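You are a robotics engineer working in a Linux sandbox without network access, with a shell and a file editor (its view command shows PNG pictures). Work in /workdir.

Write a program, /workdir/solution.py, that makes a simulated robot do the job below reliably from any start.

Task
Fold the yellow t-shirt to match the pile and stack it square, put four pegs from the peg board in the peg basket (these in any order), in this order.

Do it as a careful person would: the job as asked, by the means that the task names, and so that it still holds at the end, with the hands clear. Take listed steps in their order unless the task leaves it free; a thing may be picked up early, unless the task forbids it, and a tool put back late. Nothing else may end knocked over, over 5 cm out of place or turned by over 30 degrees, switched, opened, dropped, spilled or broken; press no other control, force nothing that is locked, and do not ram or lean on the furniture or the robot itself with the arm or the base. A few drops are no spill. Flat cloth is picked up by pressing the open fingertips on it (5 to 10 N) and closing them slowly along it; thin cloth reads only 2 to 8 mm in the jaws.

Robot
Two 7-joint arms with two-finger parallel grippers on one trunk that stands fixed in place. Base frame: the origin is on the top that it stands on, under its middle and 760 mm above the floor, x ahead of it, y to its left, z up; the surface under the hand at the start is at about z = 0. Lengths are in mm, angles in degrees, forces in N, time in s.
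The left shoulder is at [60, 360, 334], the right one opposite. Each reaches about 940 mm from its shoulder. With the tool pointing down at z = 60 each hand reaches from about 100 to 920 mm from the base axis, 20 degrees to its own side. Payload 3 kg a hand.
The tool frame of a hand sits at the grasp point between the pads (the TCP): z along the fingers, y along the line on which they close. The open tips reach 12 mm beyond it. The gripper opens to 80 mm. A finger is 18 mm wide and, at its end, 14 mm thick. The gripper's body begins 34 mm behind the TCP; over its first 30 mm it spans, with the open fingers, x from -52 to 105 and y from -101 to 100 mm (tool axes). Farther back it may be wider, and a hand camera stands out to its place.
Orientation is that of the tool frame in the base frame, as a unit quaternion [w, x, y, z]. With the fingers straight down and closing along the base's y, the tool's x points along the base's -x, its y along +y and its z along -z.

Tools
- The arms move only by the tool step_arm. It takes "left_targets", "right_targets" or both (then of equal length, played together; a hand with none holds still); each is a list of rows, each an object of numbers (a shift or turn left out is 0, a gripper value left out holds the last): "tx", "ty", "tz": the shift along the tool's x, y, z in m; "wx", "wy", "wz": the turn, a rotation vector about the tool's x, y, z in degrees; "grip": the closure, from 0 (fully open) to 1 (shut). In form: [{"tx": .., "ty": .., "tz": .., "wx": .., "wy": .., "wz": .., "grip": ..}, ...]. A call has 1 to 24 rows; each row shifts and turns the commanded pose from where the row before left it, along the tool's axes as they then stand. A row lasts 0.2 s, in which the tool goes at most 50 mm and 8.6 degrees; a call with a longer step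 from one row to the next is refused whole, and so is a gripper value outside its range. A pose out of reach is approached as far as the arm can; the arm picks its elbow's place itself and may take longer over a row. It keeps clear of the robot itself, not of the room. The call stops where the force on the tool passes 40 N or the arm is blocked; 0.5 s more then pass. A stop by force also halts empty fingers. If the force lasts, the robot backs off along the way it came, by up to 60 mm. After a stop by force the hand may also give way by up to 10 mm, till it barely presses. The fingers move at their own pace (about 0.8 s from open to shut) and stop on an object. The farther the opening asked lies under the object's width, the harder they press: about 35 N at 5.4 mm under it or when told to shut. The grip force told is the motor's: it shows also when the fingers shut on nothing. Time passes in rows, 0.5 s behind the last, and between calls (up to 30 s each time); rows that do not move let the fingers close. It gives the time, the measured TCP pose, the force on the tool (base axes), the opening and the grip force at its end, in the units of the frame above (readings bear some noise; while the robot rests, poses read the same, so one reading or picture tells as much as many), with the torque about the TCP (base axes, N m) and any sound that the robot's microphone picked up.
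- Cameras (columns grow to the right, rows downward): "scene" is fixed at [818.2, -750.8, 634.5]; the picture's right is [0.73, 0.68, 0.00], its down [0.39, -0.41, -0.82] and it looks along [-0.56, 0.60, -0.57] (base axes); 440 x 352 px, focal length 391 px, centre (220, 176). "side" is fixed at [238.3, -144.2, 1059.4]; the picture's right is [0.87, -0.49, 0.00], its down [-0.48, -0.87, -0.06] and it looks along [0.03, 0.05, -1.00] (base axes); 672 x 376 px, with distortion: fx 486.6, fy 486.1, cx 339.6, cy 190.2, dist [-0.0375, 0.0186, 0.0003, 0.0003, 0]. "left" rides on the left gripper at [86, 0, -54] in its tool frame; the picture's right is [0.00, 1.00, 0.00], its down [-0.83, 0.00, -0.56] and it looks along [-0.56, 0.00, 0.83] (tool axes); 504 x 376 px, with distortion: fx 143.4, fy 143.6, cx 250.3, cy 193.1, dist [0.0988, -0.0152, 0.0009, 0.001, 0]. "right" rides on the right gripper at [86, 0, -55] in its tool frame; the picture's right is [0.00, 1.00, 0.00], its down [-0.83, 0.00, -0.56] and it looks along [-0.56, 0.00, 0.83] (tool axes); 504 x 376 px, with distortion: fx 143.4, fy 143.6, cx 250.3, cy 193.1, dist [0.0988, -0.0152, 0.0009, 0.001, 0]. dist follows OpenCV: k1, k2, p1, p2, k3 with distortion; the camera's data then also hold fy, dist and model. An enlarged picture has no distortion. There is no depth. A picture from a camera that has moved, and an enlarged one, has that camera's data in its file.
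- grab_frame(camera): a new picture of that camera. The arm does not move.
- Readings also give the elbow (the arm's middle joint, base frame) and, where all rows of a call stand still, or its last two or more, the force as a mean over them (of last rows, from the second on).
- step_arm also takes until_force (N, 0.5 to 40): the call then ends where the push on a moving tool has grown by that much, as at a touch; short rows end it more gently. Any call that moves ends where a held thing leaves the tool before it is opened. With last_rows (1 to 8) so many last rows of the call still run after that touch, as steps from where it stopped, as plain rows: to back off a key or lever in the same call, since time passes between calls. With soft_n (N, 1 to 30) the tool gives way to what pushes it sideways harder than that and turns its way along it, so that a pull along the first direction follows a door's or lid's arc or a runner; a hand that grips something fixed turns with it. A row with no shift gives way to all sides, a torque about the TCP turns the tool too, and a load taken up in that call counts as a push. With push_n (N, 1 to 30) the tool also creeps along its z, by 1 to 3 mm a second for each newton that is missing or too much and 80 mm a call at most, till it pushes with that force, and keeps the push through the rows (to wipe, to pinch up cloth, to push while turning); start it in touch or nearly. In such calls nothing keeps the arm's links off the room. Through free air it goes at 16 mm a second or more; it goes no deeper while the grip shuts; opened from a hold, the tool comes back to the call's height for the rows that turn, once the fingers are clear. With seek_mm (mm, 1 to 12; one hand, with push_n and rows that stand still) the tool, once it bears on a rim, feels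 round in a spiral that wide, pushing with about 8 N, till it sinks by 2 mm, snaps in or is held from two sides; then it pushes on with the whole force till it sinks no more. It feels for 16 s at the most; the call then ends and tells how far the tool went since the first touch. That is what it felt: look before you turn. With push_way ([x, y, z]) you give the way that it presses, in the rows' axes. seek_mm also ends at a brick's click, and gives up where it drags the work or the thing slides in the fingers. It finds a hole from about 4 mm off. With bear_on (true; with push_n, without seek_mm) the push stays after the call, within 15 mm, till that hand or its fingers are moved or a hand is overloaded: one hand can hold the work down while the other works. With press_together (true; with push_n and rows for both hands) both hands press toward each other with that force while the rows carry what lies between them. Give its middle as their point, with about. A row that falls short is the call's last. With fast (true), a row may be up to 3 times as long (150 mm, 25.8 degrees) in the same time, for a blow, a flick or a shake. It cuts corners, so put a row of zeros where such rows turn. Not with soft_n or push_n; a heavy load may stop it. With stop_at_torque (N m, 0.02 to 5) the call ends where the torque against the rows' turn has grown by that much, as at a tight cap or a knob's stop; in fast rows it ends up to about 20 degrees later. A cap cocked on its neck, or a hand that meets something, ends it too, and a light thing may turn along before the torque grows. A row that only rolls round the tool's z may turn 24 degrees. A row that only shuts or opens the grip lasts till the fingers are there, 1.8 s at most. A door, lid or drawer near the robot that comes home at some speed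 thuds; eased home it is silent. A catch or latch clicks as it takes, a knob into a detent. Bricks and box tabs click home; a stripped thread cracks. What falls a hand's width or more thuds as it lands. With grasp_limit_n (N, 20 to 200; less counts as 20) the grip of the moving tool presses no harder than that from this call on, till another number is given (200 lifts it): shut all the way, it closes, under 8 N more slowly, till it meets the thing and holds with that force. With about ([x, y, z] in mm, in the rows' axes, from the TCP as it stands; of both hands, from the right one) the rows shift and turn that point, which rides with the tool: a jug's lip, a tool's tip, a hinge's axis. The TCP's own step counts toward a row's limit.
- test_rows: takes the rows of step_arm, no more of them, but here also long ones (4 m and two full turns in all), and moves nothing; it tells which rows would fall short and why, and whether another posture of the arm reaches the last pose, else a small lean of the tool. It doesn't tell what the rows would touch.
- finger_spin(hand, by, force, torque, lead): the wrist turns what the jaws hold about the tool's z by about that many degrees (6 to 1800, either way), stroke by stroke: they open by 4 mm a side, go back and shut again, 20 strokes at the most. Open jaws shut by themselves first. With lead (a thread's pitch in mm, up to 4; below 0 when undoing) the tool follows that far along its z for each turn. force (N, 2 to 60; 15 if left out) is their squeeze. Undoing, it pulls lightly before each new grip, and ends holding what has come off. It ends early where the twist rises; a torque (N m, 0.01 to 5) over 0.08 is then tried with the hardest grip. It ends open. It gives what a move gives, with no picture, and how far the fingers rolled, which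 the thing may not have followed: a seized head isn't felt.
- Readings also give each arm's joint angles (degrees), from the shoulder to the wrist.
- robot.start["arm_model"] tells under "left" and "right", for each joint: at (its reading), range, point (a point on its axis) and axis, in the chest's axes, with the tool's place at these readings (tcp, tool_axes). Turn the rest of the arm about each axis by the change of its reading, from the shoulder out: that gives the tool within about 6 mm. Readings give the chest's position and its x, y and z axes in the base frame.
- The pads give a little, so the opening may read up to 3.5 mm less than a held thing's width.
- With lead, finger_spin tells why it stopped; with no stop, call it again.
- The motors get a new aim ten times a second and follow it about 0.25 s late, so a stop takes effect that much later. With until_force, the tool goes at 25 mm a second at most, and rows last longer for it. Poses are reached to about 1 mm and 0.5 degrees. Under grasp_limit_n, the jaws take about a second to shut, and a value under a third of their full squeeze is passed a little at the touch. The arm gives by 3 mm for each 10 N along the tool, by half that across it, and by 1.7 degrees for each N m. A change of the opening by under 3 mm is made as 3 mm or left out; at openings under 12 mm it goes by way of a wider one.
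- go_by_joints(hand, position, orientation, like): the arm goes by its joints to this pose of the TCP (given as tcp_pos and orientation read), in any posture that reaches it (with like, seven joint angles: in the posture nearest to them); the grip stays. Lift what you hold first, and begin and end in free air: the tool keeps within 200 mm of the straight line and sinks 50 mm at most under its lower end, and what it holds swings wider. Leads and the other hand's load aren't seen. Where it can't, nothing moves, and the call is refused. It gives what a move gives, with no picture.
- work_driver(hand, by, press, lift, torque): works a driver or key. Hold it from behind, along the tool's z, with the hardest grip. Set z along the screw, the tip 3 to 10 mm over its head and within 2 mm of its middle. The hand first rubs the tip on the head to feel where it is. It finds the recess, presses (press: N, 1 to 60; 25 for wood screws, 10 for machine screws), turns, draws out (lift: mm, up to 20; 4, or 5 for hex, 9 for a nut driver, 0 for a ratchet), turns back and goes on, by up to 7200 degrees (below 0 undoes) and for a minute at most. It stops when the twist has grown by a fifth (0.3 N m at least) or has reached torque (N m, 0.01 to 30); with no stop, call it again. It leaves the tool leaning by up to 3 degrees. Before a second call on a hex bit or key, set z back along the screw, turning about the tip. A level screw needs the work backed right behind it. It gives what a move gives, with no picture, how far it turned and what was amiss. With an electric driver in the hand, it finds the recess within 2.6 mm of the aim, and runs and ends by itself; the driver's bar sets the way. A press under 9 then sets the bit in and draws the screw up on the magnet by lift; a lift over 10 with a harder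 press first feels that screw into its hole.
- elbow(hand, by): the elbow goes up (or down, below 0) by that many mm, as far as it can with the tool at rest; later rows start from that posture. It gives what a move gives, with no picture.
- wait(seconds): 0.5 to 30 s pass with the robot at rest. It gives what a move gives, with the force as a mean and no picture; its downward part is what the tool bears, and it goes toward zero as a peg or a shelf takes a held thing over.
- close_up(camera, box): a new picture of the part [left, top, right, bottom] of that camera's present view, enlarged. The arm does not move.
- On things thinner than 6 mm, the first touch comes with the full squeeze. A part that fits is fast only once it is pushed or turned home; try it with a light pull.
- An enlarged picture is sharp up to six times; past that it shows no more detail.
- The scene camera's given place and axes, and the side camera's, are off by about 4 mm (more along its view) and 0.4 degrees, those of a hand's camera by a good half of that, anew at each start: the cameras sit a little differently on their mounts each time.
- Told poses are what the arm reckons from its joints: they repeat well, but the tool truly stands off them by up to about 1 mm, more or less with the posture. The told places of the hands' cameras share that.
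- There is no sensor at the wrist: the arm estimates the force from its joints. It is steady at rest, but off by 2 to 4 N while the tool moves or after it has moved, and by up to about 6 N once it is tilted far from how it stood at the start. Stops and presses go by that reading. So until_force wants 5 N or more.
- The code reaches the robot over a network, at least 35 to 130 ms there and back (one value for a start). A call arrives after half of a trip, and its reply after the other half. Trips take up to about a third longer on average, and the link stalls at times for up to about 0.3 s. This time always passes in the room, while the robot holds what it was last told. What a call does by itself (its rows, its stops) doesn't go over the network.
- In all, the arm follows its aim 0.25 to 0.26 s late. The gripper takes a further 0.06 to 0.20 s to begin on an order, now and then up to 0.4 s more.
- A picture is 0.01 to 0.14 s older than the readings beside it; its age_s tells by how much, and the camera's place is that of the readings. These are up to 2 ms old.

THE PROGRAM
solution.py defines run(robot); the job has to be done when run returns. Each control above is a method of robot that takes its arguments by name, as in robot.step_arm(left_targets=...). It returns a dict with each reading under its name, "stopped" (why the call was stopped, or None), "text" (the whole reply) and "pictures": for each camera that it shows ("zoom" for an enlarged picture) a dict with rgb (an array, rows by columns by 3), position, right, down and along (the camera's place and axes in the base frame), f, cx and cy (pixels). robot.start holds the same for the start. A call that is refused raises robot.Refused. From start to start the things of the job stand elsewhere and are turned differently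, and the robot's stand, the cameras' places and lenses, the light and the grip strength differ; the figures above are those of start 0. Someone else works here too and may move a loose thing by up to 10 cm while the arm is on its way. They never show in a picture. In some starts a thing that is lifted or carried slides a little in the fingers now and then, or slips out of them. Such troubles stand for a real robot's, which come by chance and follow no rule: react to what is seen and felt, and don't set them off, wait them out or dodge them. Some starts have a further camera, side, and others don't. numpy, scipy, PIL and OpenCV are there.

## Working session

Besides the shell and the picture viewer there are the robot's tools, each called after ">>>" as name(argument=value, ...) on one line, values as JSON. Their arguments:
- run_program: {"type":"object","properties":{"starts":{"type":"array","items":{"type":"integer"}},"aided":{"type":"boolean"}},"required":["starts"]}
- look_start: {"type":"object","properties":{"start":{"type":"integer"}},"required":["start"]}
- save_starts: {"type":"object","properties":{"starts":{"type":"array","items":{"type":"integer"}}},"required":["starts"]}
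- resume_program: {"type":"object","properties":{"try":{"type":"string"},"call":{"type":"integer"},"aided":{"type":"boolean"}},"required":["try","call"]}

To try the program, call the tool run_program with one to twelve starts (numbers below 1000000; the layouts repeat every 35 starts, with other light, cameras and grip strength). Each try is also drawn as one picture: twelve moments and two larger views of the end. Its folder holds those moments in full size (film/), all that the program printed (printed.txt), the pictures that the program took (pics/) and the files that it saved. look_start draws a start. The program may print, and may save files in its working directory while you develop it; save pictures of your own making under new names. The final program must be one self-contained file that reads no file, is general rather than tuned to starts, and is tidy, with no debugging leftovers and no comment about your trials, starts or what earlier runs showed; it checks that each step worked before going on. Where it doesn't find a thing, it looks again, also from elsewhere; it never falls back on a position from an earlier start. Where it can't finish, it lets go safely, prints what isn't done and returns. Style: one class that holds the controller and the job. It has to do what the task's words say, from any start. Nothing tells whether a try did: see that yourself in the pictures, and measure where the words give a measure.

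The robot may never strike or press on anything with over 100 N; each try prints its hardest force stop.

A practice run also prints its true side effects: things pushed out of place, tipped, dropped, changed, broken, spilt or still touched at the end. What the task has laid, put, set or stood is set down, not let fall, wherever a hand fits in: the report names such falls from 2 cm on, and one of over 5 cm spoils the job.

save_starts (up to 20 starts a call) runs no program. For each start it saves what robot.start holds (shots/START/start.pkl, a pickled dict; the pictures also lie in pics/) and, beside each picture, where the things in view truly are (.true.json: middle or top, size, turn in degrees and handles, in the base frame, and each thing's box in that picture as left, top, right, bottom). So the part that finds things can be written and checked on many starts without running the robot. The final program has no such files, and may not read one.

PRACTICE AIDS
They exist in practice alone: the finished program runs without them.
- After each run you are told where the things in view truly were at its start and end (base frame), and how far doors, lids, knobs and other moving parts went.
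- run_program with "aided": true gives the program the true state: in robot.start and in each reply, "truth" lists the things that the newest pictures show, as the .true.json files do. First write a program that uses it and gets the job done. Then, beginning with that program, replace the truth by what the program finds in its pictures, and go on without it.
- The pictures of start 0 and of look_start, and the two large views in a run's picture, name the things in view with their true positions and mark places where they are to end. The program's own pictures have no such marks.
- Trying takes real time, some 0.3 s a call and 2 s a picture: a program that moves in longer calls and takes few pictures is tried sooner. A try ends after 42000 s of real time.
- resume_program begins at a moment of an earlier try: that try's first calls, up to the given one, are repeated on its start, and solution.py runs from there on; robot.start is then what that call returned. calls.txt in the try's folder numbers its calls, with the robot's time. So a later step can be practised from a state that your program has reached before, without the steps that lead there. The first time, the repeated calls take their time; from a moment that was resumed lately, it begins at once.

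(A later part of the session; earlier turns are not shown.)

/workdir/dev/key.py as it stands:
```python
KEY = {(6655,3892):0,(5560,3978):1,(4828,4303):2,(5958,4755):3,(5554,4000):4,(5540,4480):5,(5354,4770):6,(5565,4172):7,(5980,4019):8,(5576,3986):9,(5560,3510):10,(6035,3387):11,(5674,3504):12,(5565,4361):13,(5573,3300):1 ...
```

>>> run_program(starts=[0,2,4,9,11,12,20,24,25,27,33,34], aided=true)

```text
start 0: the program ran to its end; ended at 178 s after 98 calls; force stops 0; side effects: none; picture: runs/012_start0/film.png
truly, at the start (base frame, mm): yellow t-shirt middle [336.0, 53.0, 30.0], its own corners (two of the hem, then the upper outer ends) [[265.0, 45.0, 2.0], [320.0, 51.0, 1.0], [372.0, -49.0, 1.0], [276.0, 128.0, 1.0]], the middle of its top edge [423.0, 26.0, 4.0], 20% lying open; peg middle [274.0, -243.0, 18.0], turned 88.0 degrees; peg basket top [488.0, -311.0, 5.0], turned 89.0 degrees; peg middle [320.0, -246.0, 18.0], turned 83.0 degrees; peg middle [366.0, -249.0, 18.0], turned 90.0 degrees; peg middle [228.0, -240.0, 18.0], turned 81.0 degrees; peg basket middle [488.0, -311.0, 25.0], turned 89.0 degrees; peg board middle [297.0, -245.0, 5.0], turned 86.0 degrees
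truly, at the end (base frame, mm): yellow t-shirt middle [336.0, 53.0, 30.0], its own corners (two of the hem, then the upper outer ends) [[265.0, 45.0, 2.0], [320.0, 51.0, 1.0], [372.0, -49.0, 1.0], [276.0, 128.0, 1.0]], the middle of its top edge [423.0, 26.0, 4.0], 20% lying open; peg middle [504.0, -315.0, 13.0], turned 88.0 degrees; peg basket top [487.0, -311.0, 5.0], turned 89.0 degrees; peg middle [463.0, -325.0, 13.0], turned 88.0 degrees; peg middle [486.0, -290.0, 29.0], turned -2.0 degrees; peg middle [228.0, -240.0, 18.0], turned 81.0 degrees; folded blue t-shirt middle [347.0, 385.0, 41.0], turned 81.0 degrees; folded white t-shirt middle [347.0, 396.0, 20.0], turned 80.0 degrees; linen board middle [347.0, 387.0, 5.0], turned 81.0 degrees; peg basket middle [487.0, -311.0, 25.0], turned 89.0 degrees; peg board middle [297.0, -245.0, 5.0], turned 86.0 degrees
count 3

start 2: the program ran to its end; ended at 302 s after 167 calls; force stops 0; side effects: none; picture: runs/012_start2/film.png
truly, at the start (base frame, mm): yellow t-shirt middle [386.0, -47.0, 30.0], its own corners (two of the hem, then the upper outer ends) [[315.0, -55.0, 2.0], [370.0, -49.0, 1.0], [422.0, -149.0, 1.0], [326.0, 28.0, 1.0]], the middle of its top edge [473.0, -74.0, 4.0], 20% lying open; peg middle [248.0, -344.0, 16.0], turned -82.0 degrees; peg basket top [553.0, -372.0, 5.0], turned 89.0 degrees; peg middle [314.0, -383.0, 18.0], turned 56.0 degrees; peg middle [322.0, -506.0, 8.0], turned 147.0 degrees; peg middle [351.0, -410.0, 18.0], turned 51.0 degrees; peg board middle [332.0, -396.0, 5.0], turned 54.0 degrees; peg basket middle [553.0, -372.0, 25.0], turned 89.0 degrees
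truly, at the end (base frame, mm): yellow t-shirt middle [383.0, -46.0, 25.0], its own corners (two of the hem, then the upper outer ends) [[314.0, -52.0, 2.0], [375.0, -51.0, 2.0], [422.0, -149.0, 1.0], [328.0, 37.0, 1.0]], the middle of its top edge [473.0, -74.0, 4.0], 21% lying open; peg middle [571.0, -373.0, 13.0], turned -90.0 degrees; peg basket top [553.0, -372.0, 5.0], turned 89.0 degrees; peg middle [532.0, -375.0, 13.0], turned 91.0 degrees; peg middle [534.0, -351.0, 43.0], turned 0.0 degrees; peg middle [248.0, -344.0, 16.0], turned -82.0 degrees; folded blue t-shirt middle [391.0, 307.0, 41.0], turned 89.0 degrees; folded white t-shirt middle [389.0, 314.0, 20.0], turned 87.0 degrees; peg board middle [332.0, -396.0, 5.0], turned 54.0 degrees; linen board middle [391.0, 310.0, 5.0], turned 88.0 degrees; peg basket middle [553.0, -372.0, 25.0], turned 89.0 degrees; wooden tea box lid middle [250.0, 614.0, 71.0], turned to -0.0 degrees (shut 0.0, open 105.0); wooden tea box middle [250.0, 615.0, 34.0], turned 0.0 degrees
truly, parts that move: wooden tea box lid turns from 0 (shut) to 105 (open) degrees: -0 at the start, -0 to -0 on the way, -0 at the end
count 3

start 4: the program ran to its end; ended at 171 s after 107 calls; force stops 0; side effects: none; picture: runs/012_start4/film.png
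truly, at the start (base frame, mm): yellow t-shirt middle [326.0, 6.0, 30.0], its own corners (two of the hem, then the upper outer ends) [[342.0, 43.0, 1.0], [345.0, -9.0, 1.0], [346.0, -107.0, 1.0], [267.0, 46.0, 1.0]], the middle of its top edge [340.0, -13.0, 46.0], 20% lying open; peg middle [271.0, -302.0, 18.0], turned 84.0 degrees; peg basket top [490.0, -370.0, 5.0], turned 84.0 degrees; peg middle [317.0, -309.0, 18.0], turned 79.0 degrees; peg middle [204.0, -263.0, 17.0], turned 175.0 degrees; peg middle [362.0, -316.0, 18.0], turned 86.0 degrees; peg basket middle [490.0, -370.0, 25.0], turned 84.0 degrees; peg board middle [294.0, -306.0, 5.0], turned 82.0 degrees; folded blue t-shirt middle [370.0, 366.0, 41.0], turned 104.0 degrees; folded white t-shirt middle [366.0, 364.0, 20.0], turned 103.0 degrees
truly, at the end (base frame, mm): yellow t-shirt middle [326.0, 6.0, 30.0], its own corners (two of the hem, then the upper outer ends) [[342.0, 43.0, 1.0], [345.0, -9.0, 1.0], [346.0, -107.0, 1.0], [267.0, 46.0, 1.0]], the middle of its top edge [340.0, -13.0, 46.0], 20% lying open; peg middle [509.0, -376.0, 13.0], turned 84.0 degrees; peg basket top [490.0, -370.0, 5.0], turned 84.0 degrees; peg middle [467.0, -362.0, 13.0], turned 84.0 degrees; peg middle [492.0, -349.0, 29.0], turned -4.0 degrees; peg middle [487.0, -392.0, 29.0], turned -6.0 degrees; folded blue t-shirt middle [370.0, 366.0, 41.0], turned 104.0 degrees; folded white t-shirt middle [366.0, 364.0, 20.0], turned 103.0 degrees; linen board middle [369.0, 368.0, 5.0], turned 103.0 degrees; peg basket middle [490.0, -370.0, 25.0], turned 84.0 degrees; peg board middle [294.0, -306.0, 5.0], turned 82.0 degrees; wooden tea box lid middle [200.0, 664.0, 71.0], turned to -0.0 degrees (shut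 0.0, open 105.0)
truly, parts that move: wooden tea box lid turns from 0 (shut) to 105 (open) degrees: -0 at the start, -0 to -0 on the way, -0 at the end
count 4

start 9: the program ran to its end; ended at 174 s after 105 calls; force stops 0; side effects: none; picture: runs/012_start9/film.png
truly, at the start (base frame, mm): yellow t-shirt middle [328.0, 24.0, 30.0], its own corners (two of the hem, then the upper outer ends) [[312.0, -13.0, 1.0], [309.0, 39.0, 1.0], [308.0, 137.0, 1.0], [387.0, -16.0, 1.0]], the middle of its top edge [314.0, 43.0, 46.0], 20% lying open; peg middle [356.0, -240.0, 18.0], turned 102.0 degrees; peg basket top [491.0, -280.0, 5.0], turned 97.0 degrees; peg middle [311.0, -247.0, 18.0], turned 95.0 degrees; peg middle [254.0, -325.0, 18.0], turned -172.0 degrees; peg middle [265.0, -253.0, 18.0], turned 100.0 degrees; peg basket middle [491.0, -280.0, 25.0], turned 97.0 degrees; peg board middle [288.0, -250.0, 5.0], turned 98.0 degrees
truly, at the end (base frame, mm): yellow t-shirt middle [328.0, 25.0, 30.0], its own corners (two of the hem, then the upper outer ends) [[312.0, -13.0, 1.0], [309.0, 39.0, 1.0], [308.0, 137.0, 1.0], [387.0, -16.0, 1.0]], the middle of its top edge [314.0, 43.0, 46.0], 20% lying open; peg middle [506.0, -281.0, 13.0], turned 98.0 degrees; peg basket top [490.0, -280.0, 5.0], turned 97.0 degrees; peg middle [465.0, -283.0, 13.0], turned 98.0 degrees; peg middle [486.0, -256.0, 29.0], turned 8.0 degrees; peg middle [489.0, -299.0, 29.0], turned -174.0 degrees; folded blue t-shirt middle [320.0, 387.0, 41.0], turned 73.0 degrees; folded white t-shirt middle [321.0, 393.0, 20.0], turned 72.0 degrees; linen board middle [321.0, 390.0, 5.0], turned 72.0 degrees; peg basket middle [490.0, -280.0, 25.0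], turned 97.0 degrees; peg board middle [288.0, -250.0, 5.0], turned 98.0 degrees
count 4

start 11: the program ran to its end; ended at 144 s after 86 calls; force stops 0; side effects: none; picture: runs/012_start11/film.png
truly, at the start (base frame, mm): yellow t-shirt middle [376.0, -44.0, 30.0], its own corners (two of the hem, then the upper outer ends) [[392.0, -7.0, 1.0], [395.0, -59.0, 1.0], [396.0, -157.0, 1.0], [317.0, -4.0, 1.0]], the middle of its top edge [390.0, -63.0, 46.0], 20% lying open; peg middle [275.0, -443.0, 18.0], turned -83.0 degrees; peg basket top [547.0, -405.0, 5.0], turned 87.0 degrees; peg middle [325.0, -408.0, 18.0], turned 103.0 degrees; peg middle [415.0, -390.0, 18.0], turned 105.0 degrees; peg middle [370.0, -399.0, 18.0], turned 98.0 degrees; peg board middle [348.0, -403.0, 5.0], turned 101.0 degrees; peg basket middle [547.0, -405.0, 25.0], turned 87.0 degrees
truly, at the end (base frame, mm): yellow t-shirt middle [376.0, -44.0, 29.0], its own corners (two of the hem, then the upper outer ends) [[392.0, -7.0, 1.0], [395.0, -59.0, 1.0], [396.0, -157.0, 1.0], [317.0, -4.0, 1.0]], the middle of its top edge [391.0, -62.0, 45.0], 20% lying open; peg middle [567.0, -403.0, 13.0], turned 88.0 degrees; peg basket top [549.0, -405.0, 5.0], turned 87.0 degrees; peg middle [528.0, -402.0, 13.0], turned 88.0 degrees; peg middle [546.0, -383.0, 29.0], turned -4.0 degrees; peg middle [546.0, -426.0, 29.0], turned 176.0 degrees; folded blue t-shirt middle [384.0, 278.0, 41.0], turned 119.0 degrees; peg board middle [348.0, -403.0, 5.0], turned 101.0 degrees; folded white t-shirt middle [381.0, 285.0, 20.0], turned 118.0 degrees; linen board middle [382.0, 280.0, 5.0], turned 118.0 degrees; peg basket middle [549.0, -405.0, 25.0],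 turned 87.0 degrees; wooden tea box lid middle [250.0, 614.0, 71.0], turned to -0.0 degrees (shut 0.0, open 105.0); wooden tea box middle [250.0, 615.0, 34.0], turned 0.0 degrees
truly, parts that move: wooden tea box lid turns from 0 (shut) to 105 (open) degrees: -0 at the start, -0 to -0 on the way, -0 at the end
count 4

start 12: the program ran to its end; ended at 180 s after 98 calls; force stops 0; side effects: none; picture: runs/012_start12/film.png
truly, at the start (base frame, mm): yellow t-shirt middle [378.0, -75.0, 30.0], its own corners (two of the hem, then the upper outer ends) [[362.0, -113.0, 1.0], [359.0, -61.0, 1.0], [358.0, 37.0, 1.0], [437.0, -116.0, 1.0]], the middle of its top edge [364.0, -57.0, 46.0], 20% lying open; peg middle [307.0, -376.0, 18.0], turned 100.0 degrees; peg basket top [535.0, -404.0, 5.0], turned 85.0 degrees; peg middle [353.0, -370.0, 18.0], turned 95.0 degrees; peg middle [250.0, -355.0, 18.0], turned -103.0 degrees; peg middle [399.0, -364.0, 18.0], turned 102.0 degrees; peg board middle [330.0, -373.0, 5.0], turned 98.0 degrees; peg basket middle [535.0, -404.0, 25.0], turned 85.0 degrees
truly, at the end (base frame, mm): yellow t-shirt middle [386.0, -61.0, 23.0], its own corners (two of the hem, then the upper outer ends) [[362.0, -112.0, 2.0], [359.0, -61.0, 1.0], [360.0, 38.0, 1.0], [439.0, -116.0, 1.0]], the middle of its top edge [378.0, -33.0, 40.0], 22% lying open; peg middle [555.0, -409.0, 13.0], turned 84.0 degrees; peg basket top [536.0, -404.0, 5.0], turned 85.0 degrees; peg middle [516.0, -405.0, 13.0], turned 84.0 degrees; peg middle [537.0, -383.0, 29.0], turned 174.0 degrees; peg middle [307.0, -376.0, 18.0], turned 100.0 degrees; folded blue t-shirt middle [379.0, 279.0, 41.0], turned 67.0 degrees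; folded white t-shirt middle [381.0, 281.0, 20.0], turned 66.0 degrees; peg board middle [330.0, -373.0, 5.0], turned 98.0 degrees; peg basket middle [536.0, -404.0, 25.0], turned 85.0 degrees; linen board middle [380.0, 282.0, 5.0], turned 66.0 degrees; wooden tea box lid middle [250.0, 614.0, 71.0], turned to -0.0 degrees (shut 0.0, open 105.0); wooden tea box middle [250.0, 615.0, 34.0], turned 0.0 degrees
truly, parts that move: wooden tea box lid turns from 0 (shut) to 105 (open) degrees: -0 at the start, -0 to -0 on the way, -0 at the end
count 3

start 20: the program ran to its end; ended at 158 s after 99 calls; force stops 0; side effects: none; picture: runs/012_start20/film.png
truly, at the start (base frame, mm): yellow t-shirt middle [376.0, -44.0, 30.0], its own corners (two of the hem, then the upper outer ends) [[392.0, -7.0, 1.0], [395.0, -59.0, 1.0], [396.0, -157.0, 1.0], [317.0, -4.0, 1.0]], the middle of its top edge [390.0, -63.0, 46.0], 20% lying open; peg middle [332.0, -382.0, 18.0], turned 94.0 degrees; peg basket top [547.0, -356.0, 5.0], turned 88.0 degrees; peg middle [424.0, -378.0, 18.0], turned 96.0 degrees; peg middle [378.0, -380.0, 18.0], turned 89.0 degrees; peg middle [261.0, -397.0, 17.0], turned 3.0 degrees; peg basket middle [547.0, -356.0, 25.0], turned 88.0 degrees; peg board middle [355.0, -381.0, 5.0], turned 92.0 degrees; folded blue t-shirt middle [427.0, 318.0, 41.0], turned 81.0 degrees
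truly, at the end (base frame, mm): yellow t-shirt middle [378.0, -41.0, 28.0], its own corners (two of the hem, then the upper outer ends) [[392.0, -7.0, 1.0], [395.0, -58.0, 1.0], [396.0, -156.0, 1.0], [317.0, -4.0, 1.0]], the middle of its top edge [403.0, -58.0, 50.0], 20% lying open; peg middle [564.0, -358.0, 13.0], turned 87.0 degrees; peg basket top [548.0, -356.0, 5.0], turned 88.0 degrees; peg middle [525.0, -357.0, 13.0], turned 88.0 degrees; peg middle [546.0, -337.0, 29.0], turned -2.0 degrees; peg middle [549.0, -377.0, 29.0], turned -2.0 degrees; folded blue t-shirt middle [427.0, 318.0, 41.0], turned 81.0 degrees; folded white t-shirt middle [426.0, 330.0, 20.0], turned 80.0 degrees; peg board middle [355.0, -381.0, 5.0], turned 92.0 degrees; linen board middle [427.0, 321.0, 5.0], turned 81.0 degrees; peg basket middle [548.0, -356.0, 25.0], turned 88.0 degrees; wooden tea box lid middle [250.0, 614.0, 71.0], turned to -0.0 degrees (shut 0.0, open 105.0); wooden tea box middle [250.0, 615.0, 34.0], turned 0.0 degrees
truly, parts that move: wooden tea box lid turns from 0 (shut) to 105 (open) degrees: -0 at the start, -0 to -0 on the way, -0 at the end
count 4

start 24: the program ran to its end; ended at 197 s after 110 calls; force stops 0; side effects: none; picture: runs/012_start24/film.png
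truly, at the start (base frame, mm): yellow t-shirt middle [318.0, -22.0, 30.0], its own corners (two of the hem, then the upper outer ends) [[389.0, -15.0, 2.0], [334.0, -21.0, 1.0], [282.0, 79.0, 1.0], [378.0, -98.0, 1.0]], the middle of its top edge [231.0, 4.0, 4.0], 20% lying open; peg middle [218.0, -322.0, 18.0], turned -72.0 degrees; peg basket top [489.0, -353.0, 5.0], turned 83.0 degrees; peg middle [370.0, -338.0, 18.0], turned 98.0 degrees; peg middle [278.0, -344.0, 18.0], turned 96.0 degrees; peg middle [324.0, -341.0, 18.0], turned 91.0 degrees; peg basket middle [489.0, -353.0, 25.0], turned 83.0 degrees; peg board middle [301.0, -343.0, 5.0], turned 94.0 degrees
truly, at the end (base frame, mm): yellow t-shirt middle [318.0, -22.0, 30.0], its own corners (two of the hem, then the upper outer ends) [[389.0, -15.0, 2.0], [334.0, -21.0, 1.0], [282.0, 79.0, 1.0], [378.0, -98.0, 1.0]], the middle of its top edge [231.0, 4.0, 4.0], 20% lying open; peg middle [509.0, -359.0, 13.0], turned 84.0 degrees; peg basket top [490.0, -353.0, 5.0], turned 83.0 degrees; peg middle [469.0, -351.0, 13.0], turned 84.0 degrees; peg middle [492.0, -332.0, 29.0], turned -8.0 degrees; peg middle [218.0, -322.0, 18.0], turned -72.0 degrees; folded blue t-shirt middle [369.0, 343.0, 41.0], turned 121.0 degrees; folded white t-shirt middle [366.0, 350.0, 20.0], turned 120.0 degrees; peg basket middle [490.0, -353.0, 25.0], turned 83.0 degrees; linen board middle [367.0, 345.0, 5.0], turned 120.0 degrees; peg board middle [301.0, -343.0, 5.0], turned 94.0 degrees; wooden tea box lid middle [200.0, 664.0, 71.0], turned to -0.0 degrees (shut 0.0, open 105.0)
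truly, parts that move: wooden tea box lid turns from 0 (shut) to 105 (open) degrees: -0 at the start, -0 to -0 on the way, -0 at the end
count 3

start 25: the program ran to its end; ended at 163 s after 100 calls; force stops 0; side effects: none; picture: runs/012_start25/film.png
truly, at the start (base frame, mm): yellow t-shirt middle [368.0, -72.0, 30.0], its own corners (two of the hem, then the upper outer ends) [[439.0, -65.0, 2.0], [384.0, -71.0, 1.0], [332.0, 29.0, 1.0], [428.0, -148.0, 1.0]], the middle of its top edge [281.0, -46.0, 4.0], 20% lying open; peg middle [244.0, -369.0, 18.0], turned 145.0 degrees; peg basket top [538.0, -414.0, 5.0], turned 102.0 degrees; peg middle [402.0, -351.0, 18.0], turned 99.0 degrees; peg middle [356.0, -354.0, 18.0], turned 92.0 degrees; peg middle [311.0, -358.0, 18.0], turned 97.0 degrees; peg basket middle [538.0, -414.0, 25.0], turned 102.0 degrees; peg board middle [334.0, -356.0, 5.0], turned 95.0 degrees; folded blue t-shirt middle [390.0, 309.0, 41.0], turned 96.0 degrees
truly, at the end (base frame, mm): yellow t-shirt middle [369.0, -71.0, 28.0], its own corners (two of the hem, then the upper outer ends) [[439.0, -64.0, 2.0], [384.0, -71.0, 1.0], [332.0, 29.0, 1.0], [428.0, -148.0, 1.0]], the middle of its top edge [281.0, -45.0, 4.0], 20% lying open; peg middle [558.0, -412.0, 13.0], turned 100.0 degrees; peg basket top [539.0, -415.0, 5.0], turned 102.0 degrees; peg middle [519.0, -422.0, 13.0], turned 100.0 degrees; peg middle [534.0, -395.0, 29.0], turned 14.0 degrees; peg middle [543.0, -432.0, 29.0], turned 12.0 degrees; folded blue t-shirt middle [390.0, 309.0, 41.0], turned 96.0 degrees; folded white t-shirt middle [386.0, 309.0, 20.0], turned 95.0 degrees; peg board middle [334.0, -356.0, 5.0],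 turned 95.0 degrees; linen board middle [390.0, 312.0, 5.0], turned 96.0 degrees; peg basket middle [539.0, -415.0, 25.0], turned 102.0 degrees; wooden tea box lid middle [250.0, 614.0, 71.0], turned to -0.0 degrees (shut 0.0, open 105.0); wooden tea box middle [250.0, 615.0, 34.0], turned 0.0 degrees
truly, parts that move: wooden tea box lid turns from 0 (shut) to 105 (open) degrees: -0 at the start, -0 to -0 on the way, -0 at the end
count 4

start 27: the program ran to its end; ended at 157 s after 86 calls; force stops 0; side effects: none; picture: runs/012_start27/film.png
truly, at the start (base frame, mm): yellow t-shirt middle [386.0, -47.0, 30.0], its own corners (two of the hem, then the upper outer ends) [[315.0, -55.0, 2.0], [370.0, -49.0, 1.0], [422.0, -149.0, 1.0], [326.0, 28.0, 1.0]], the middle of its top edge [473.0, -74.0, 4.0], 20% lying open; peg middle [248.0, -374.0, 16.0], turned -117.0 degrees; peg basket top [541.0, -413.0, 5.0], turned 95.0 degrees; peg middle [415.0, -384.0, 18.0], turned 99.0 degrees; peg middle [323.0, -391.0, 18.0], turned 97.0 degrees; peg middle [369.0, -387.0, 18.0], turned 92.0 degrees; peg basket middle [541.0, -413.0, 25.0], turned 95.0 degrees; peg board middle [346.0, -389.0, 5.0], turned 95.0 degrees; folded blue t-shirt middle [387.0, 281.0, 41.0], turned 83.0 degrees; folded white t-shirt middle [386.0, 292.0, 20.0], turned 81.0 degrees; linen board middle [387.0, 283.0, 5.0], turned 82.0 degrees
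truly, at the end (base frame, mm): yellow t-shirt middle [386.0, -47.0, 30.0], its own corners (two of the hem, then the upper outer ends) [[315.0, -55.0, 2.0], [370.0, -49.0, 1.0], [422.0, -149.0, 1.0], [326.0, 28.0, 1.0]], the middle of its top edge [473.0, -74.0, 4.0], 20% lying open; peg middle [558.0, -412.0, 13.0], turned 96.0 degrees; peg basket top [540.0, -413.0, 5.0], turned 95.0 degrees; peg middle [517.0, -414.0, 13.0], turned 94.0 degrees; peg middle [534.0, -390.0, 29.0], turned 4.0 degrees; peg middle [248.0, -374.0, 16.0], turned -116.0 degrees; folded blue t-shirt middle [387.0, 281.0, 41.0], turned 83.0 degrees; peg board middle [346.0, -389.0, 5.0], turned 95.0 degrees; folded white t-shirt middle [386.0, 292.0, 20.0], turned 81.0 degrees; linen board middle [387.0, 283.0, 5.0], turned 82.0 degrees; peg basket middle [540.0, -413.0, 25.0], turned 95.0 degrees; wooden tea box lid middle [250.0, 614.0, 71.0], turned to -0.0 degrees (shut 0.0, open 105.0); wooden tea box middle [250.0, 615.0, 34.0], turned 0.0 degrees
truly, parts that move: wooden tea box lid turns from 0 (shut) to 105 (open) degrees: -0 at the start, -0 to -0 on the way, -0 at the end
count 3

start 33: the program ran to its end; ended at 220 s after 127 calls; force stops 1, the hardest at 40 N; side effects: none; picture: runs/012_start33/film.png
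truly, at the start (base frame, mm): yellow t-shirt middle [376.0, -44.0, 30.0], its own corners (two of the hem, then the upper outer ends) [[392.0, -7.0, 1.0], [395.0, -59.0, 1.0], [396.0, -157.0, 1.0], [317.0, -4.0, 1.0]], the middle of its top edge [390.0, -63.0, 46.0], 20% lying open; peg middle [308.0, -391.0, 18.0], turned 101.0 degrees; peg basket top [529.0, -421.0, 5.0], turned 84.0 degrees; peg middle [254.0, -437.0, 18.0], turned 79.0 degrees; peg middle [399.0, -377.0, 18.0], turned 103.0 degrees; peg middle [353.0, -384.0, 18.0], turned 96.0 degrees; peg board middle [330.0, -388.0, 5.0], turned 99.0 degrees; peg basket middle [529.0, -421.0, 25.0], turned 84.0 degrees
truly, at the end (base frame, mm): yellow t-shirt middle [377.0, -42.0, 29.0], its own corners (two of the hem, then the upper outer ends) [[392.0, -7.0, 1.0], [395.0, -59.0, 1.0], [396.0, -156.0, 1.0], [317.0, -4.0, 1.0]], the middle of its top edge [402.0, -65.0, 46.0], 20% lying open; peg middle [545.0, -426.0, 13.0], turned 84.0 degrees; peg basket top [528.0, -421.0, 5.0], turned 84.0 degrees; peg middle [503.0, -420.0, 13.0], turned 84.0 degrees; peg middle [525.0, -401.0, 29.0], turned -6.0 degrees; peg middle [254.0, -437.0, 18.0], turned 79.0 degrees; folded blue t-shirt middle [431.0, 307.0, 41.0], turned 78.0 degrees; folded white t-shirt middle [431.0, 316.0, 20.0], turned 77.0 degrees; peg board middle [330.0, -388.0, 5.0], turned 99.0 degrees; linen board middle [431.0, 309.0, 5.0], turned 77.0 degrees; peg basket middle [528.0, -421.0, 25.0], turned 84.0 degrees; wooden tea box lid middle [250.0, 614.0, 71.0], turned to -0.0 degrees (shut 0.0, open 105.0); wooden tea box middle [250.0, 615.0, 34.0], turned 0.0 degrees
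truly, parts that move: wooden tea box lid turns from 0 (shut) to 105 (open) degrees: -0 at the start, -0 to -0 on the way, -0 at the end
count 3

start 34: the program ran to its end; ended at 132 s after 81 calls; force stops 0; side effects: none; picture: runs/012_start34/film.png
truly, at the start (base frame, mm): yellow t-shirt middle [368.0, -22.0, 30.0], its own corners (two of the hem, then the upper outer ends) [[439.0, -15.0, 2.0], [384.0, -21.0, 1.0], [332.0, 79.0, 1.0], [428.0, -98.0, 1.0]], the middle of its top edge [281.0, 4.0, 4.0], 20% lying open; peg middle [315.0, -349.0, 18.0], turned 78.0 degrees; peg basket top [535.0, -333.0, 5.0], turned 84.0 degrees; peg middle [359.0, -360.0, 18.0], turned 73.0 degrees; peg middle [404.0, -371.0, 18.0], turned 80.0 degrees; peg middle [287.0, -425.0, 8.0], turned 163.0 degrees; peg board middle [337.0, -354.0, 5.0], turned 76.0 degrees; peg basket middle [535.0, -333.0, 25.0], turned 84.0 degrees
truly, at the end (base frame, mm): yellow t-shirt middle [368.0, -22.0, 30.0], its own corners (two of the hem, then the upper outer ends) [[439.0, -15.0, 2.0], [384.0, -21.0, 1.0], [332.0, 79.0, 1.0], [428.0, -98.0, 1.0]], the middle of its top edge [281.0, 4.0, 4.0], 20% lying open; peg middle [557.0, -337.0, 13.0], turned 84.0 degrees; peg basket top [536.0, -332.0, 5.0], turned 84.0 degrees; peg middle [519.0, -332.0, 13.0], turned 84.0 degrees; peg middle [532.0, -313.0, 29.0], turned -6.0 degrees; peg middle [534.0, -354.0, 29.0], turned -6.0 degrees; folded blue t-shirt middle [367.0, 389.0, 41.0], turned 91.0 degrees; folded white t-shirt middle [364.0, 394.0, 20.0], turned 90.0 degrees; linen board middle [366.0, 392.0, 5.0], turned 91.0 degrees; peg board middle [337.0, -354.0, 5.0], turned 76.0 degrees;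 peg basket middle [536.0, -332.0, 25.0], turned 84.0 degrees; wooden tea box lid middle [250.0, 664.0, 71.0], turned to -0.0 degrees (shut 0.0, open 105.0); wooden tea box middle [250.0, 665.0, 34.0], turned 0.0 degrees
truly, parts that move: wooden tea box lid turns from 0 (shut) to 105 (open) degrees: -0 at the start, -0 to -0 on the way, -0 at the end
count 4
```

```bash
cd /workdir; ls; ls runs | tail -30; wc -l src/*.py dev/*.py; cat build.py
```

```text
build.py
dev
mo.py
mo2.py
mont.py
pics
runs
shots
solution.py
src
start0
tmp
010_start24
010_start26
010_start30
010_start31
010_start4
010_start9
011_start0
011_start1
011_start15
011_start16
011_start18
011_start19
011_start2
011_start24
011_start25
011_start27
011_start3
011_start8
012_start0
012_start11
012_start12
012_start2
012_start20
012_start24
012_start25
012_start27
012_start33
012_start34
012_start4
012_start9
   296 src/a_geo.py
   220 src/b_move.py
   404 src/c_cloth.py
   193 src/d_pegs.py
   262 dev/core.py
   190 dev/core_old.py
    37 dev/dbg.py
    17 dev/e1.py
    26 dev/e2.py
    19 dev/e3.py
    79 dev/e4.py
   207 dev/e5.py
   253 dev/e6.py
   284 dev/e7.py
   230 dev/e8.py
    58 dev/fake.py
    68 dev/hooks.py
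     1 dev/key.py
    36 dev/kin.py
    64 dev/lib0.py
    15 dev/tv.py
     3 dev/v_pegs.py
    14 dev/view.py
  2976 total
"""build.py final | dev [variants.py]"""
import sys, re
src = open('/workdir/src/a_geo.py').read() + '\n\n' + ''.join(open(f'/workdir/src/{n}.py').read() for n in ('b_move', 'c_cloth', 'd_pegs'))
if sys.argv[1] == 'final':
    src = re.sub(r"^ *self\.(note|keep|saw|show|blame|zoom|spy|portrait)\(.*\n", '', src, flags=re.M)
    src = re.sub(r" or VARY\('once', False\)", '', src)
    src = re.sub(r"VARY\('\w+', ([^()]+)\)", r'\1', src)
    out = sys.argv[2] if len(sys.argv) > 2 else '/workdir/solution.py'
else:
    src = src.replace('class Job:', open('/workdir/dev/hooks.py').read() + open('/workdir/dev/key.py').read() + '\nclass Job(Debug):')
    src = src[:src.index('def run(robot):')] + open(sys.argv[2]).read() + '''
def run(robot):
    st = KEY.get((round(robot.start['left_tcp_pos'][0]*10), round(robot.start['right_tcp_pos'][0]*10)))
    CHOICE.update(variant(st)); j = Job(robot); j.note('variant', st, CHOICE)
    try: main(j)
    except Exception:
        j.note(traceback.format_exc()); print('crash')
'''
    out = '/workdir/solution.py'
compile(src, 'solution.py', 'exec'); open(out, 'w').write(src); print(len(src.split('\n')), 'lines')
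```

```bash
cd /workdir; cat src/d_pegs.py
```

```text
    # The pegs

    def view_pegs(self, over):
        """A picture taken by the right hand with its camera over a place."""
        self.clear(right=dict(pos=at(over + (-40, 70), 330), yaw=90, lean=(0, -20), gap=34))
        return self.photo('right', box(over - (130, 0), 270, 250))

    def free_table(self, grid):
        """The cells of a plan where a peg could lie outside the basket."""
        outside = (abs((grid - self.basket[0]) @ axes(self.basket[1]).T) > BASKET_HALF + 13).any(2)
        return outside & (grid[..., 0] < self.edge - 20)

    def locate_basket(self, near):
        """Finds the basket from right above it; gives that picture."""
        for shift in (0, 0), (0, 0), (0, 0), (-60, 100), (0, -100), (-120, 0):
            pic = self.view_pegs(near + shift)
            found = find_basket(pic, near + shift, 150, np.arange(0, 180, 4), self.edge)
            self.note('basket', found, self.thing('peg basket'))
            if found and norm(found[0] - near - shift) < 35:
                self.basket = found
                return pic
            near = found[0] if found else near
        raise RuntimeError('the basket is not found')

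    def loose_pegs(self, pic):
        """The pegs outside the basket, looked for in that picture and then from other places."""
        for over in None, (400, -330), (430, -130), (430, -500):
            middle = self.basket[0] - (130, 0) if over is None else np.array(over) - (100, 0)
            pic = pic if over is None else self.view_pegs(np.array(over))
            grid = patch(middle, 250, CELL)
            pegs = find_pegs(pic, grid, self.free_table(grid), np.arange(0, 180, 5))
            self.note('pegs', pegs)
            self.keep('pegs', pic)
            pegs = [peg[1:] for peg in pegs if all(norm(peg[1] - spot) > 25 for spot in self.shunned)]
            if pegs:
                return pegs
        return []

    def plan_grasp(self, middle, direction, hands=HANDS):
        """The best way to take a peg: (hand, spot, yaw, lean, whether it can go straight into the basket)."""
        plans = []
        for hand, flip, pitch, roll, offset in itertools.product(hands, (0, 180), range(-30, 31, 5), (0, -9, 9),
                                                                 (0, -14, 14, -26, 26)):
            yaw = wrap(direction + flip, -SIDE[hand] * 90)
            pos, lean = at(middle + offset * heading(yaw), 25), (pitch, roll) @ axes(yaw)
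            body = pos + BODY @ attitude(yaw, lean).T
            over_basket = (abs((body[:, :2] - self.basket[0]) @ axes(self.basket[1]).T) < BASKET_HALF + 12).all(1)
            faults = (strain(hand, pos, lean), (32 + 22 * over_basket - body[:, 2]).max(),
                      95 - norm(body[:, :2] - SHOULDER['right'], axis=1).min(),
                      abs(wrap(yaw - angle(middle - SHOULDER[hand]))) - 150, abs(yaw + SIDE[hand] * 90) - 150)
            direct = hand == 'right' and pitch == 0 and abs(offset) < 20
            cost = 10 * np.maximum(faults, 0).sum() + abs(roll) + (abs(pitch) + abs(offset)) / 3 + 30 * (not direct)
            plans.append((cost + abs(yaw + SIDE[hand] * 90) / 30, hand, pos[:2], yaw, lean, direct))
        self.note('plan', *min(plans, key=lambda plan: plan[0]))
        return min(plans, key=lambda plan: plan[0])[1:]

    def take_peg(self, middle, direction):
        """Looks at a peg from close by, grips it and lifts it; gives the plan by which it was taken."""
        for _ in range(3):
            hand, spot, yaw, lean, _ = self.plan_grasp(middle, direction)
            aside = dict(right=dict(pos=np.array([560, -470, 480]), yaw=80)) if hand == 'left' else {}
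            if aside:
                self.clear(**aside)
            self.clear(**aside, **{hand: dict(pos=self.above(hand, spot, 135), yaw=yaw, lean=lean, gap=34)})
            pic, grid = self.photo(hand, box(middle, 110, 110)), patch(middle, 110, 1.0)
            pegs = find_pegs(pic, grid, self.free_table(grid), direction + np.arange(-21, 22, 3))
            self.note('close', pegs, self.nearest_peg(middle))
            self.keep('close', pic)
            pegs = [peg[1:] for peg in pegs if norm(peg[1] - middle) < 22]
            if not pegs:
                raise RuntimeError('the peg is not where it was seen')
            middle, direction = pegs[0]
            plan = self.plan_grasp(middle, direction)
            if plan[0] == hand:
                break
        hand, spot, yaw, lean, _ = plan = self.plan_grasp(middle, direction, [hand])
        self.travel({hand: dict(pos=self.above(hand, spot, 135), yaw=yaw, lean=lean)})
        self.go({hand: dict(pos=at(spot, 70), lean=lean), 'speed': 200}, {hand: dict(pos=at(spot, 46), lean=lean), 'speed': 100})
        if self.go({hand: dict(pos=at(spot, 14), lean=lean), 'speed': 18}, until_force=5):
            if self.tcp(hand)[2] > 33:
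                raise RuntimeError('a finger has landed on something')
            self.go(self.shifted([hand], (0, 0, 3), 50))
        self.set_jaws([hand], 0)
        if not 9 < self.opening(hand) < 21:
            raise RuntimeError('the peg is not in the jaws')
        self.go(self.shifted([hand], (0, 0, 50), 150))
        return plan

    def set_down(self, hand, spot, yaw, lean, start, floor):
        """Lowers the held peg until it touches, and lets go of it."""
        self.go({hand: dict(pos=at(spot, 90), yaw=yaw, lean=lean), 'speed': 250},
                {hand: dict(pos=at(spot, start), lean=lean), 'speed': 100})
        if self.opening(hand) < 5:
            raise RuntimeError('the peg has slipped')
        self.go({hand: dict(pos=at(spot, floor + 10), lean=lean), 'speed': 20}, until_force=5)
        self.note('set down', self.tcp(hand))
        self.go(self.shifted([hand], (0, 0, 1), 50), {hand: dict(gap=26)})
        self.go(self.shifted([hand], (0, 0, 60), 150))

    def put_in_basket(self, count):
        """Lays the held peg in the basket: two side by side, then two across them."""
        def slot():
            way = self.basket[1] + 90 * (count % 4 > 1)
            spot = self.basket[0] + (20 if count % 2 else -20) * heading(way + 90)
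            return spot, wrap(way, 60, 180)

        spot, yaw = slot()
        self.go(dict(right=dict(pos=self.above('right', self.tcp('right'), 95)), speed=250),
                dict(right=dict(pos=at(self.basket[0], 120), yaw=yaw), speed=300))
        pic = self.photo('right', box(self.basket[0], 200, 200))
        found = find_basket(pic, self.basket[0], 20, self.basket[1] + np.arange(-8, 9, 2), self.edge)
        self.note('recheck', found, self.thing('peg basket'))
        self.keep('recheck', pic)
        if found and norm(found[0] - self.basket[0]) < 14:
            self.basket = found
        else:
            self.go(dict(right=dict(pos=at(self.basket[0] + (-40, 70), 330), yaw=90, lean=(0, -20)), speed=300))
            found = find_basket(self.photo('right', box(self.basket[0], 250, 250)), self.basket[0], 130,
                                np.arange(0, 180, 4), self.edge)
            if not found:
                raise RuntimeError('the basket is not where it was seen')
            self.basket = found
        self.set_down('right', *slot(), (0, 0), 66, 5)

    def open_spot(self):
        """A bare place on the table that both hands reach with ease."""
        cost = norm(GRID - (400, -40), axis=2) + 20 * np.maximum(75 - self.room, 0) + 1e4 * (X > self.edge - 70)
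        return GRID.reshape(-1, 2)[cost.argmin()]

    def drop_peg(self):
        """After a failed step, sets down a peg that is still held."""
        for hand in HANDS:
            if self.holds(hand) and self.tcp(hand)[2] > 60:
                self.go(self.shifted([hand], (0, 0, max(95 - self.tcp(hand)[2], 1)), 150))
                self.set_down(hand, self.open_spot(), self.yaw[hand], self.lean[hand], 45, 0)
            elif self.shut[hand]:
                self.set_jaws([hand], 26)

    def basket_pegs(self):
        """Puts the pegs in the basket, first moving into the open those that lie too near the arm. Gives the count."""
        image, seen = flatten(self.overhead((360, -100), 560, 300, 480), 5)
        warm, blue, _ = tones(image, seen)
        self.map_things(grow(warm | blue, 2, -4, 2))
        right_side = GRID[self.things & (Y < -190) & (X > 400)]
        near = right_side.mean(0) if len(right_side) else np.array([450.0, -330.0])
        count, moved, self.shunned, tried = 0, None, [], []
        for _ in range(20):
            try:
                if not moved:
                    pegs = self.loose_pegs(self.locate_basket(near))
                    near = self.basket[0]
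                    if not pegs:
                        break
                peg, moved = moved or max(pegs, key=lambda peg: norm(peg[0] - SHOULDER['right'])), None
                tried.append(peg[0])
                if sum(norm(spot - peg[0]) < 12 for spot in tried) > 4:
                    self.shunned.append(peg[0])
                hand, spot, yaw, lean, direct = self.take_peg(*peg)
                if direct:
                    self.put_in_basket(count)
                    count += 1
                    if count == 4:
                        break
                else:
                    place = self.open_spot()
                    self.set_down(hand, place, yaw, lean, 40, 0)
                    moved = place + peg[0] - spot, yaw
            except RuntimeError:
                self.blame()
                self.drop_peg()
        return count

    def run(self):
        """Does the two steps in their order and leaves the hands clear; prints what is not done."""
        try:
            if not self.fold_shirt():
                print('Not done: the shirt does not lie neatly on the pile.')
        except RuntimeError as trouble:
            print(f'Not done: the shirt is not stacked ({trouble}).')
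        try:
            count = self.basket_pegs() if self.edge else 0
            if count < 4:
                print(f'Not done: only {count} of the four pegs were set down in the basket.')
        except RuntimeError as trouble:
            print(f'Not done: the pegs are not all in the basket ({trouble}).')
        try:
            self.clear()
        except RuntimeError as trouble:
            print(f'Not done: the hands are not parked ({trouble}).')


def run(robot):
    Job(robot).run()
```

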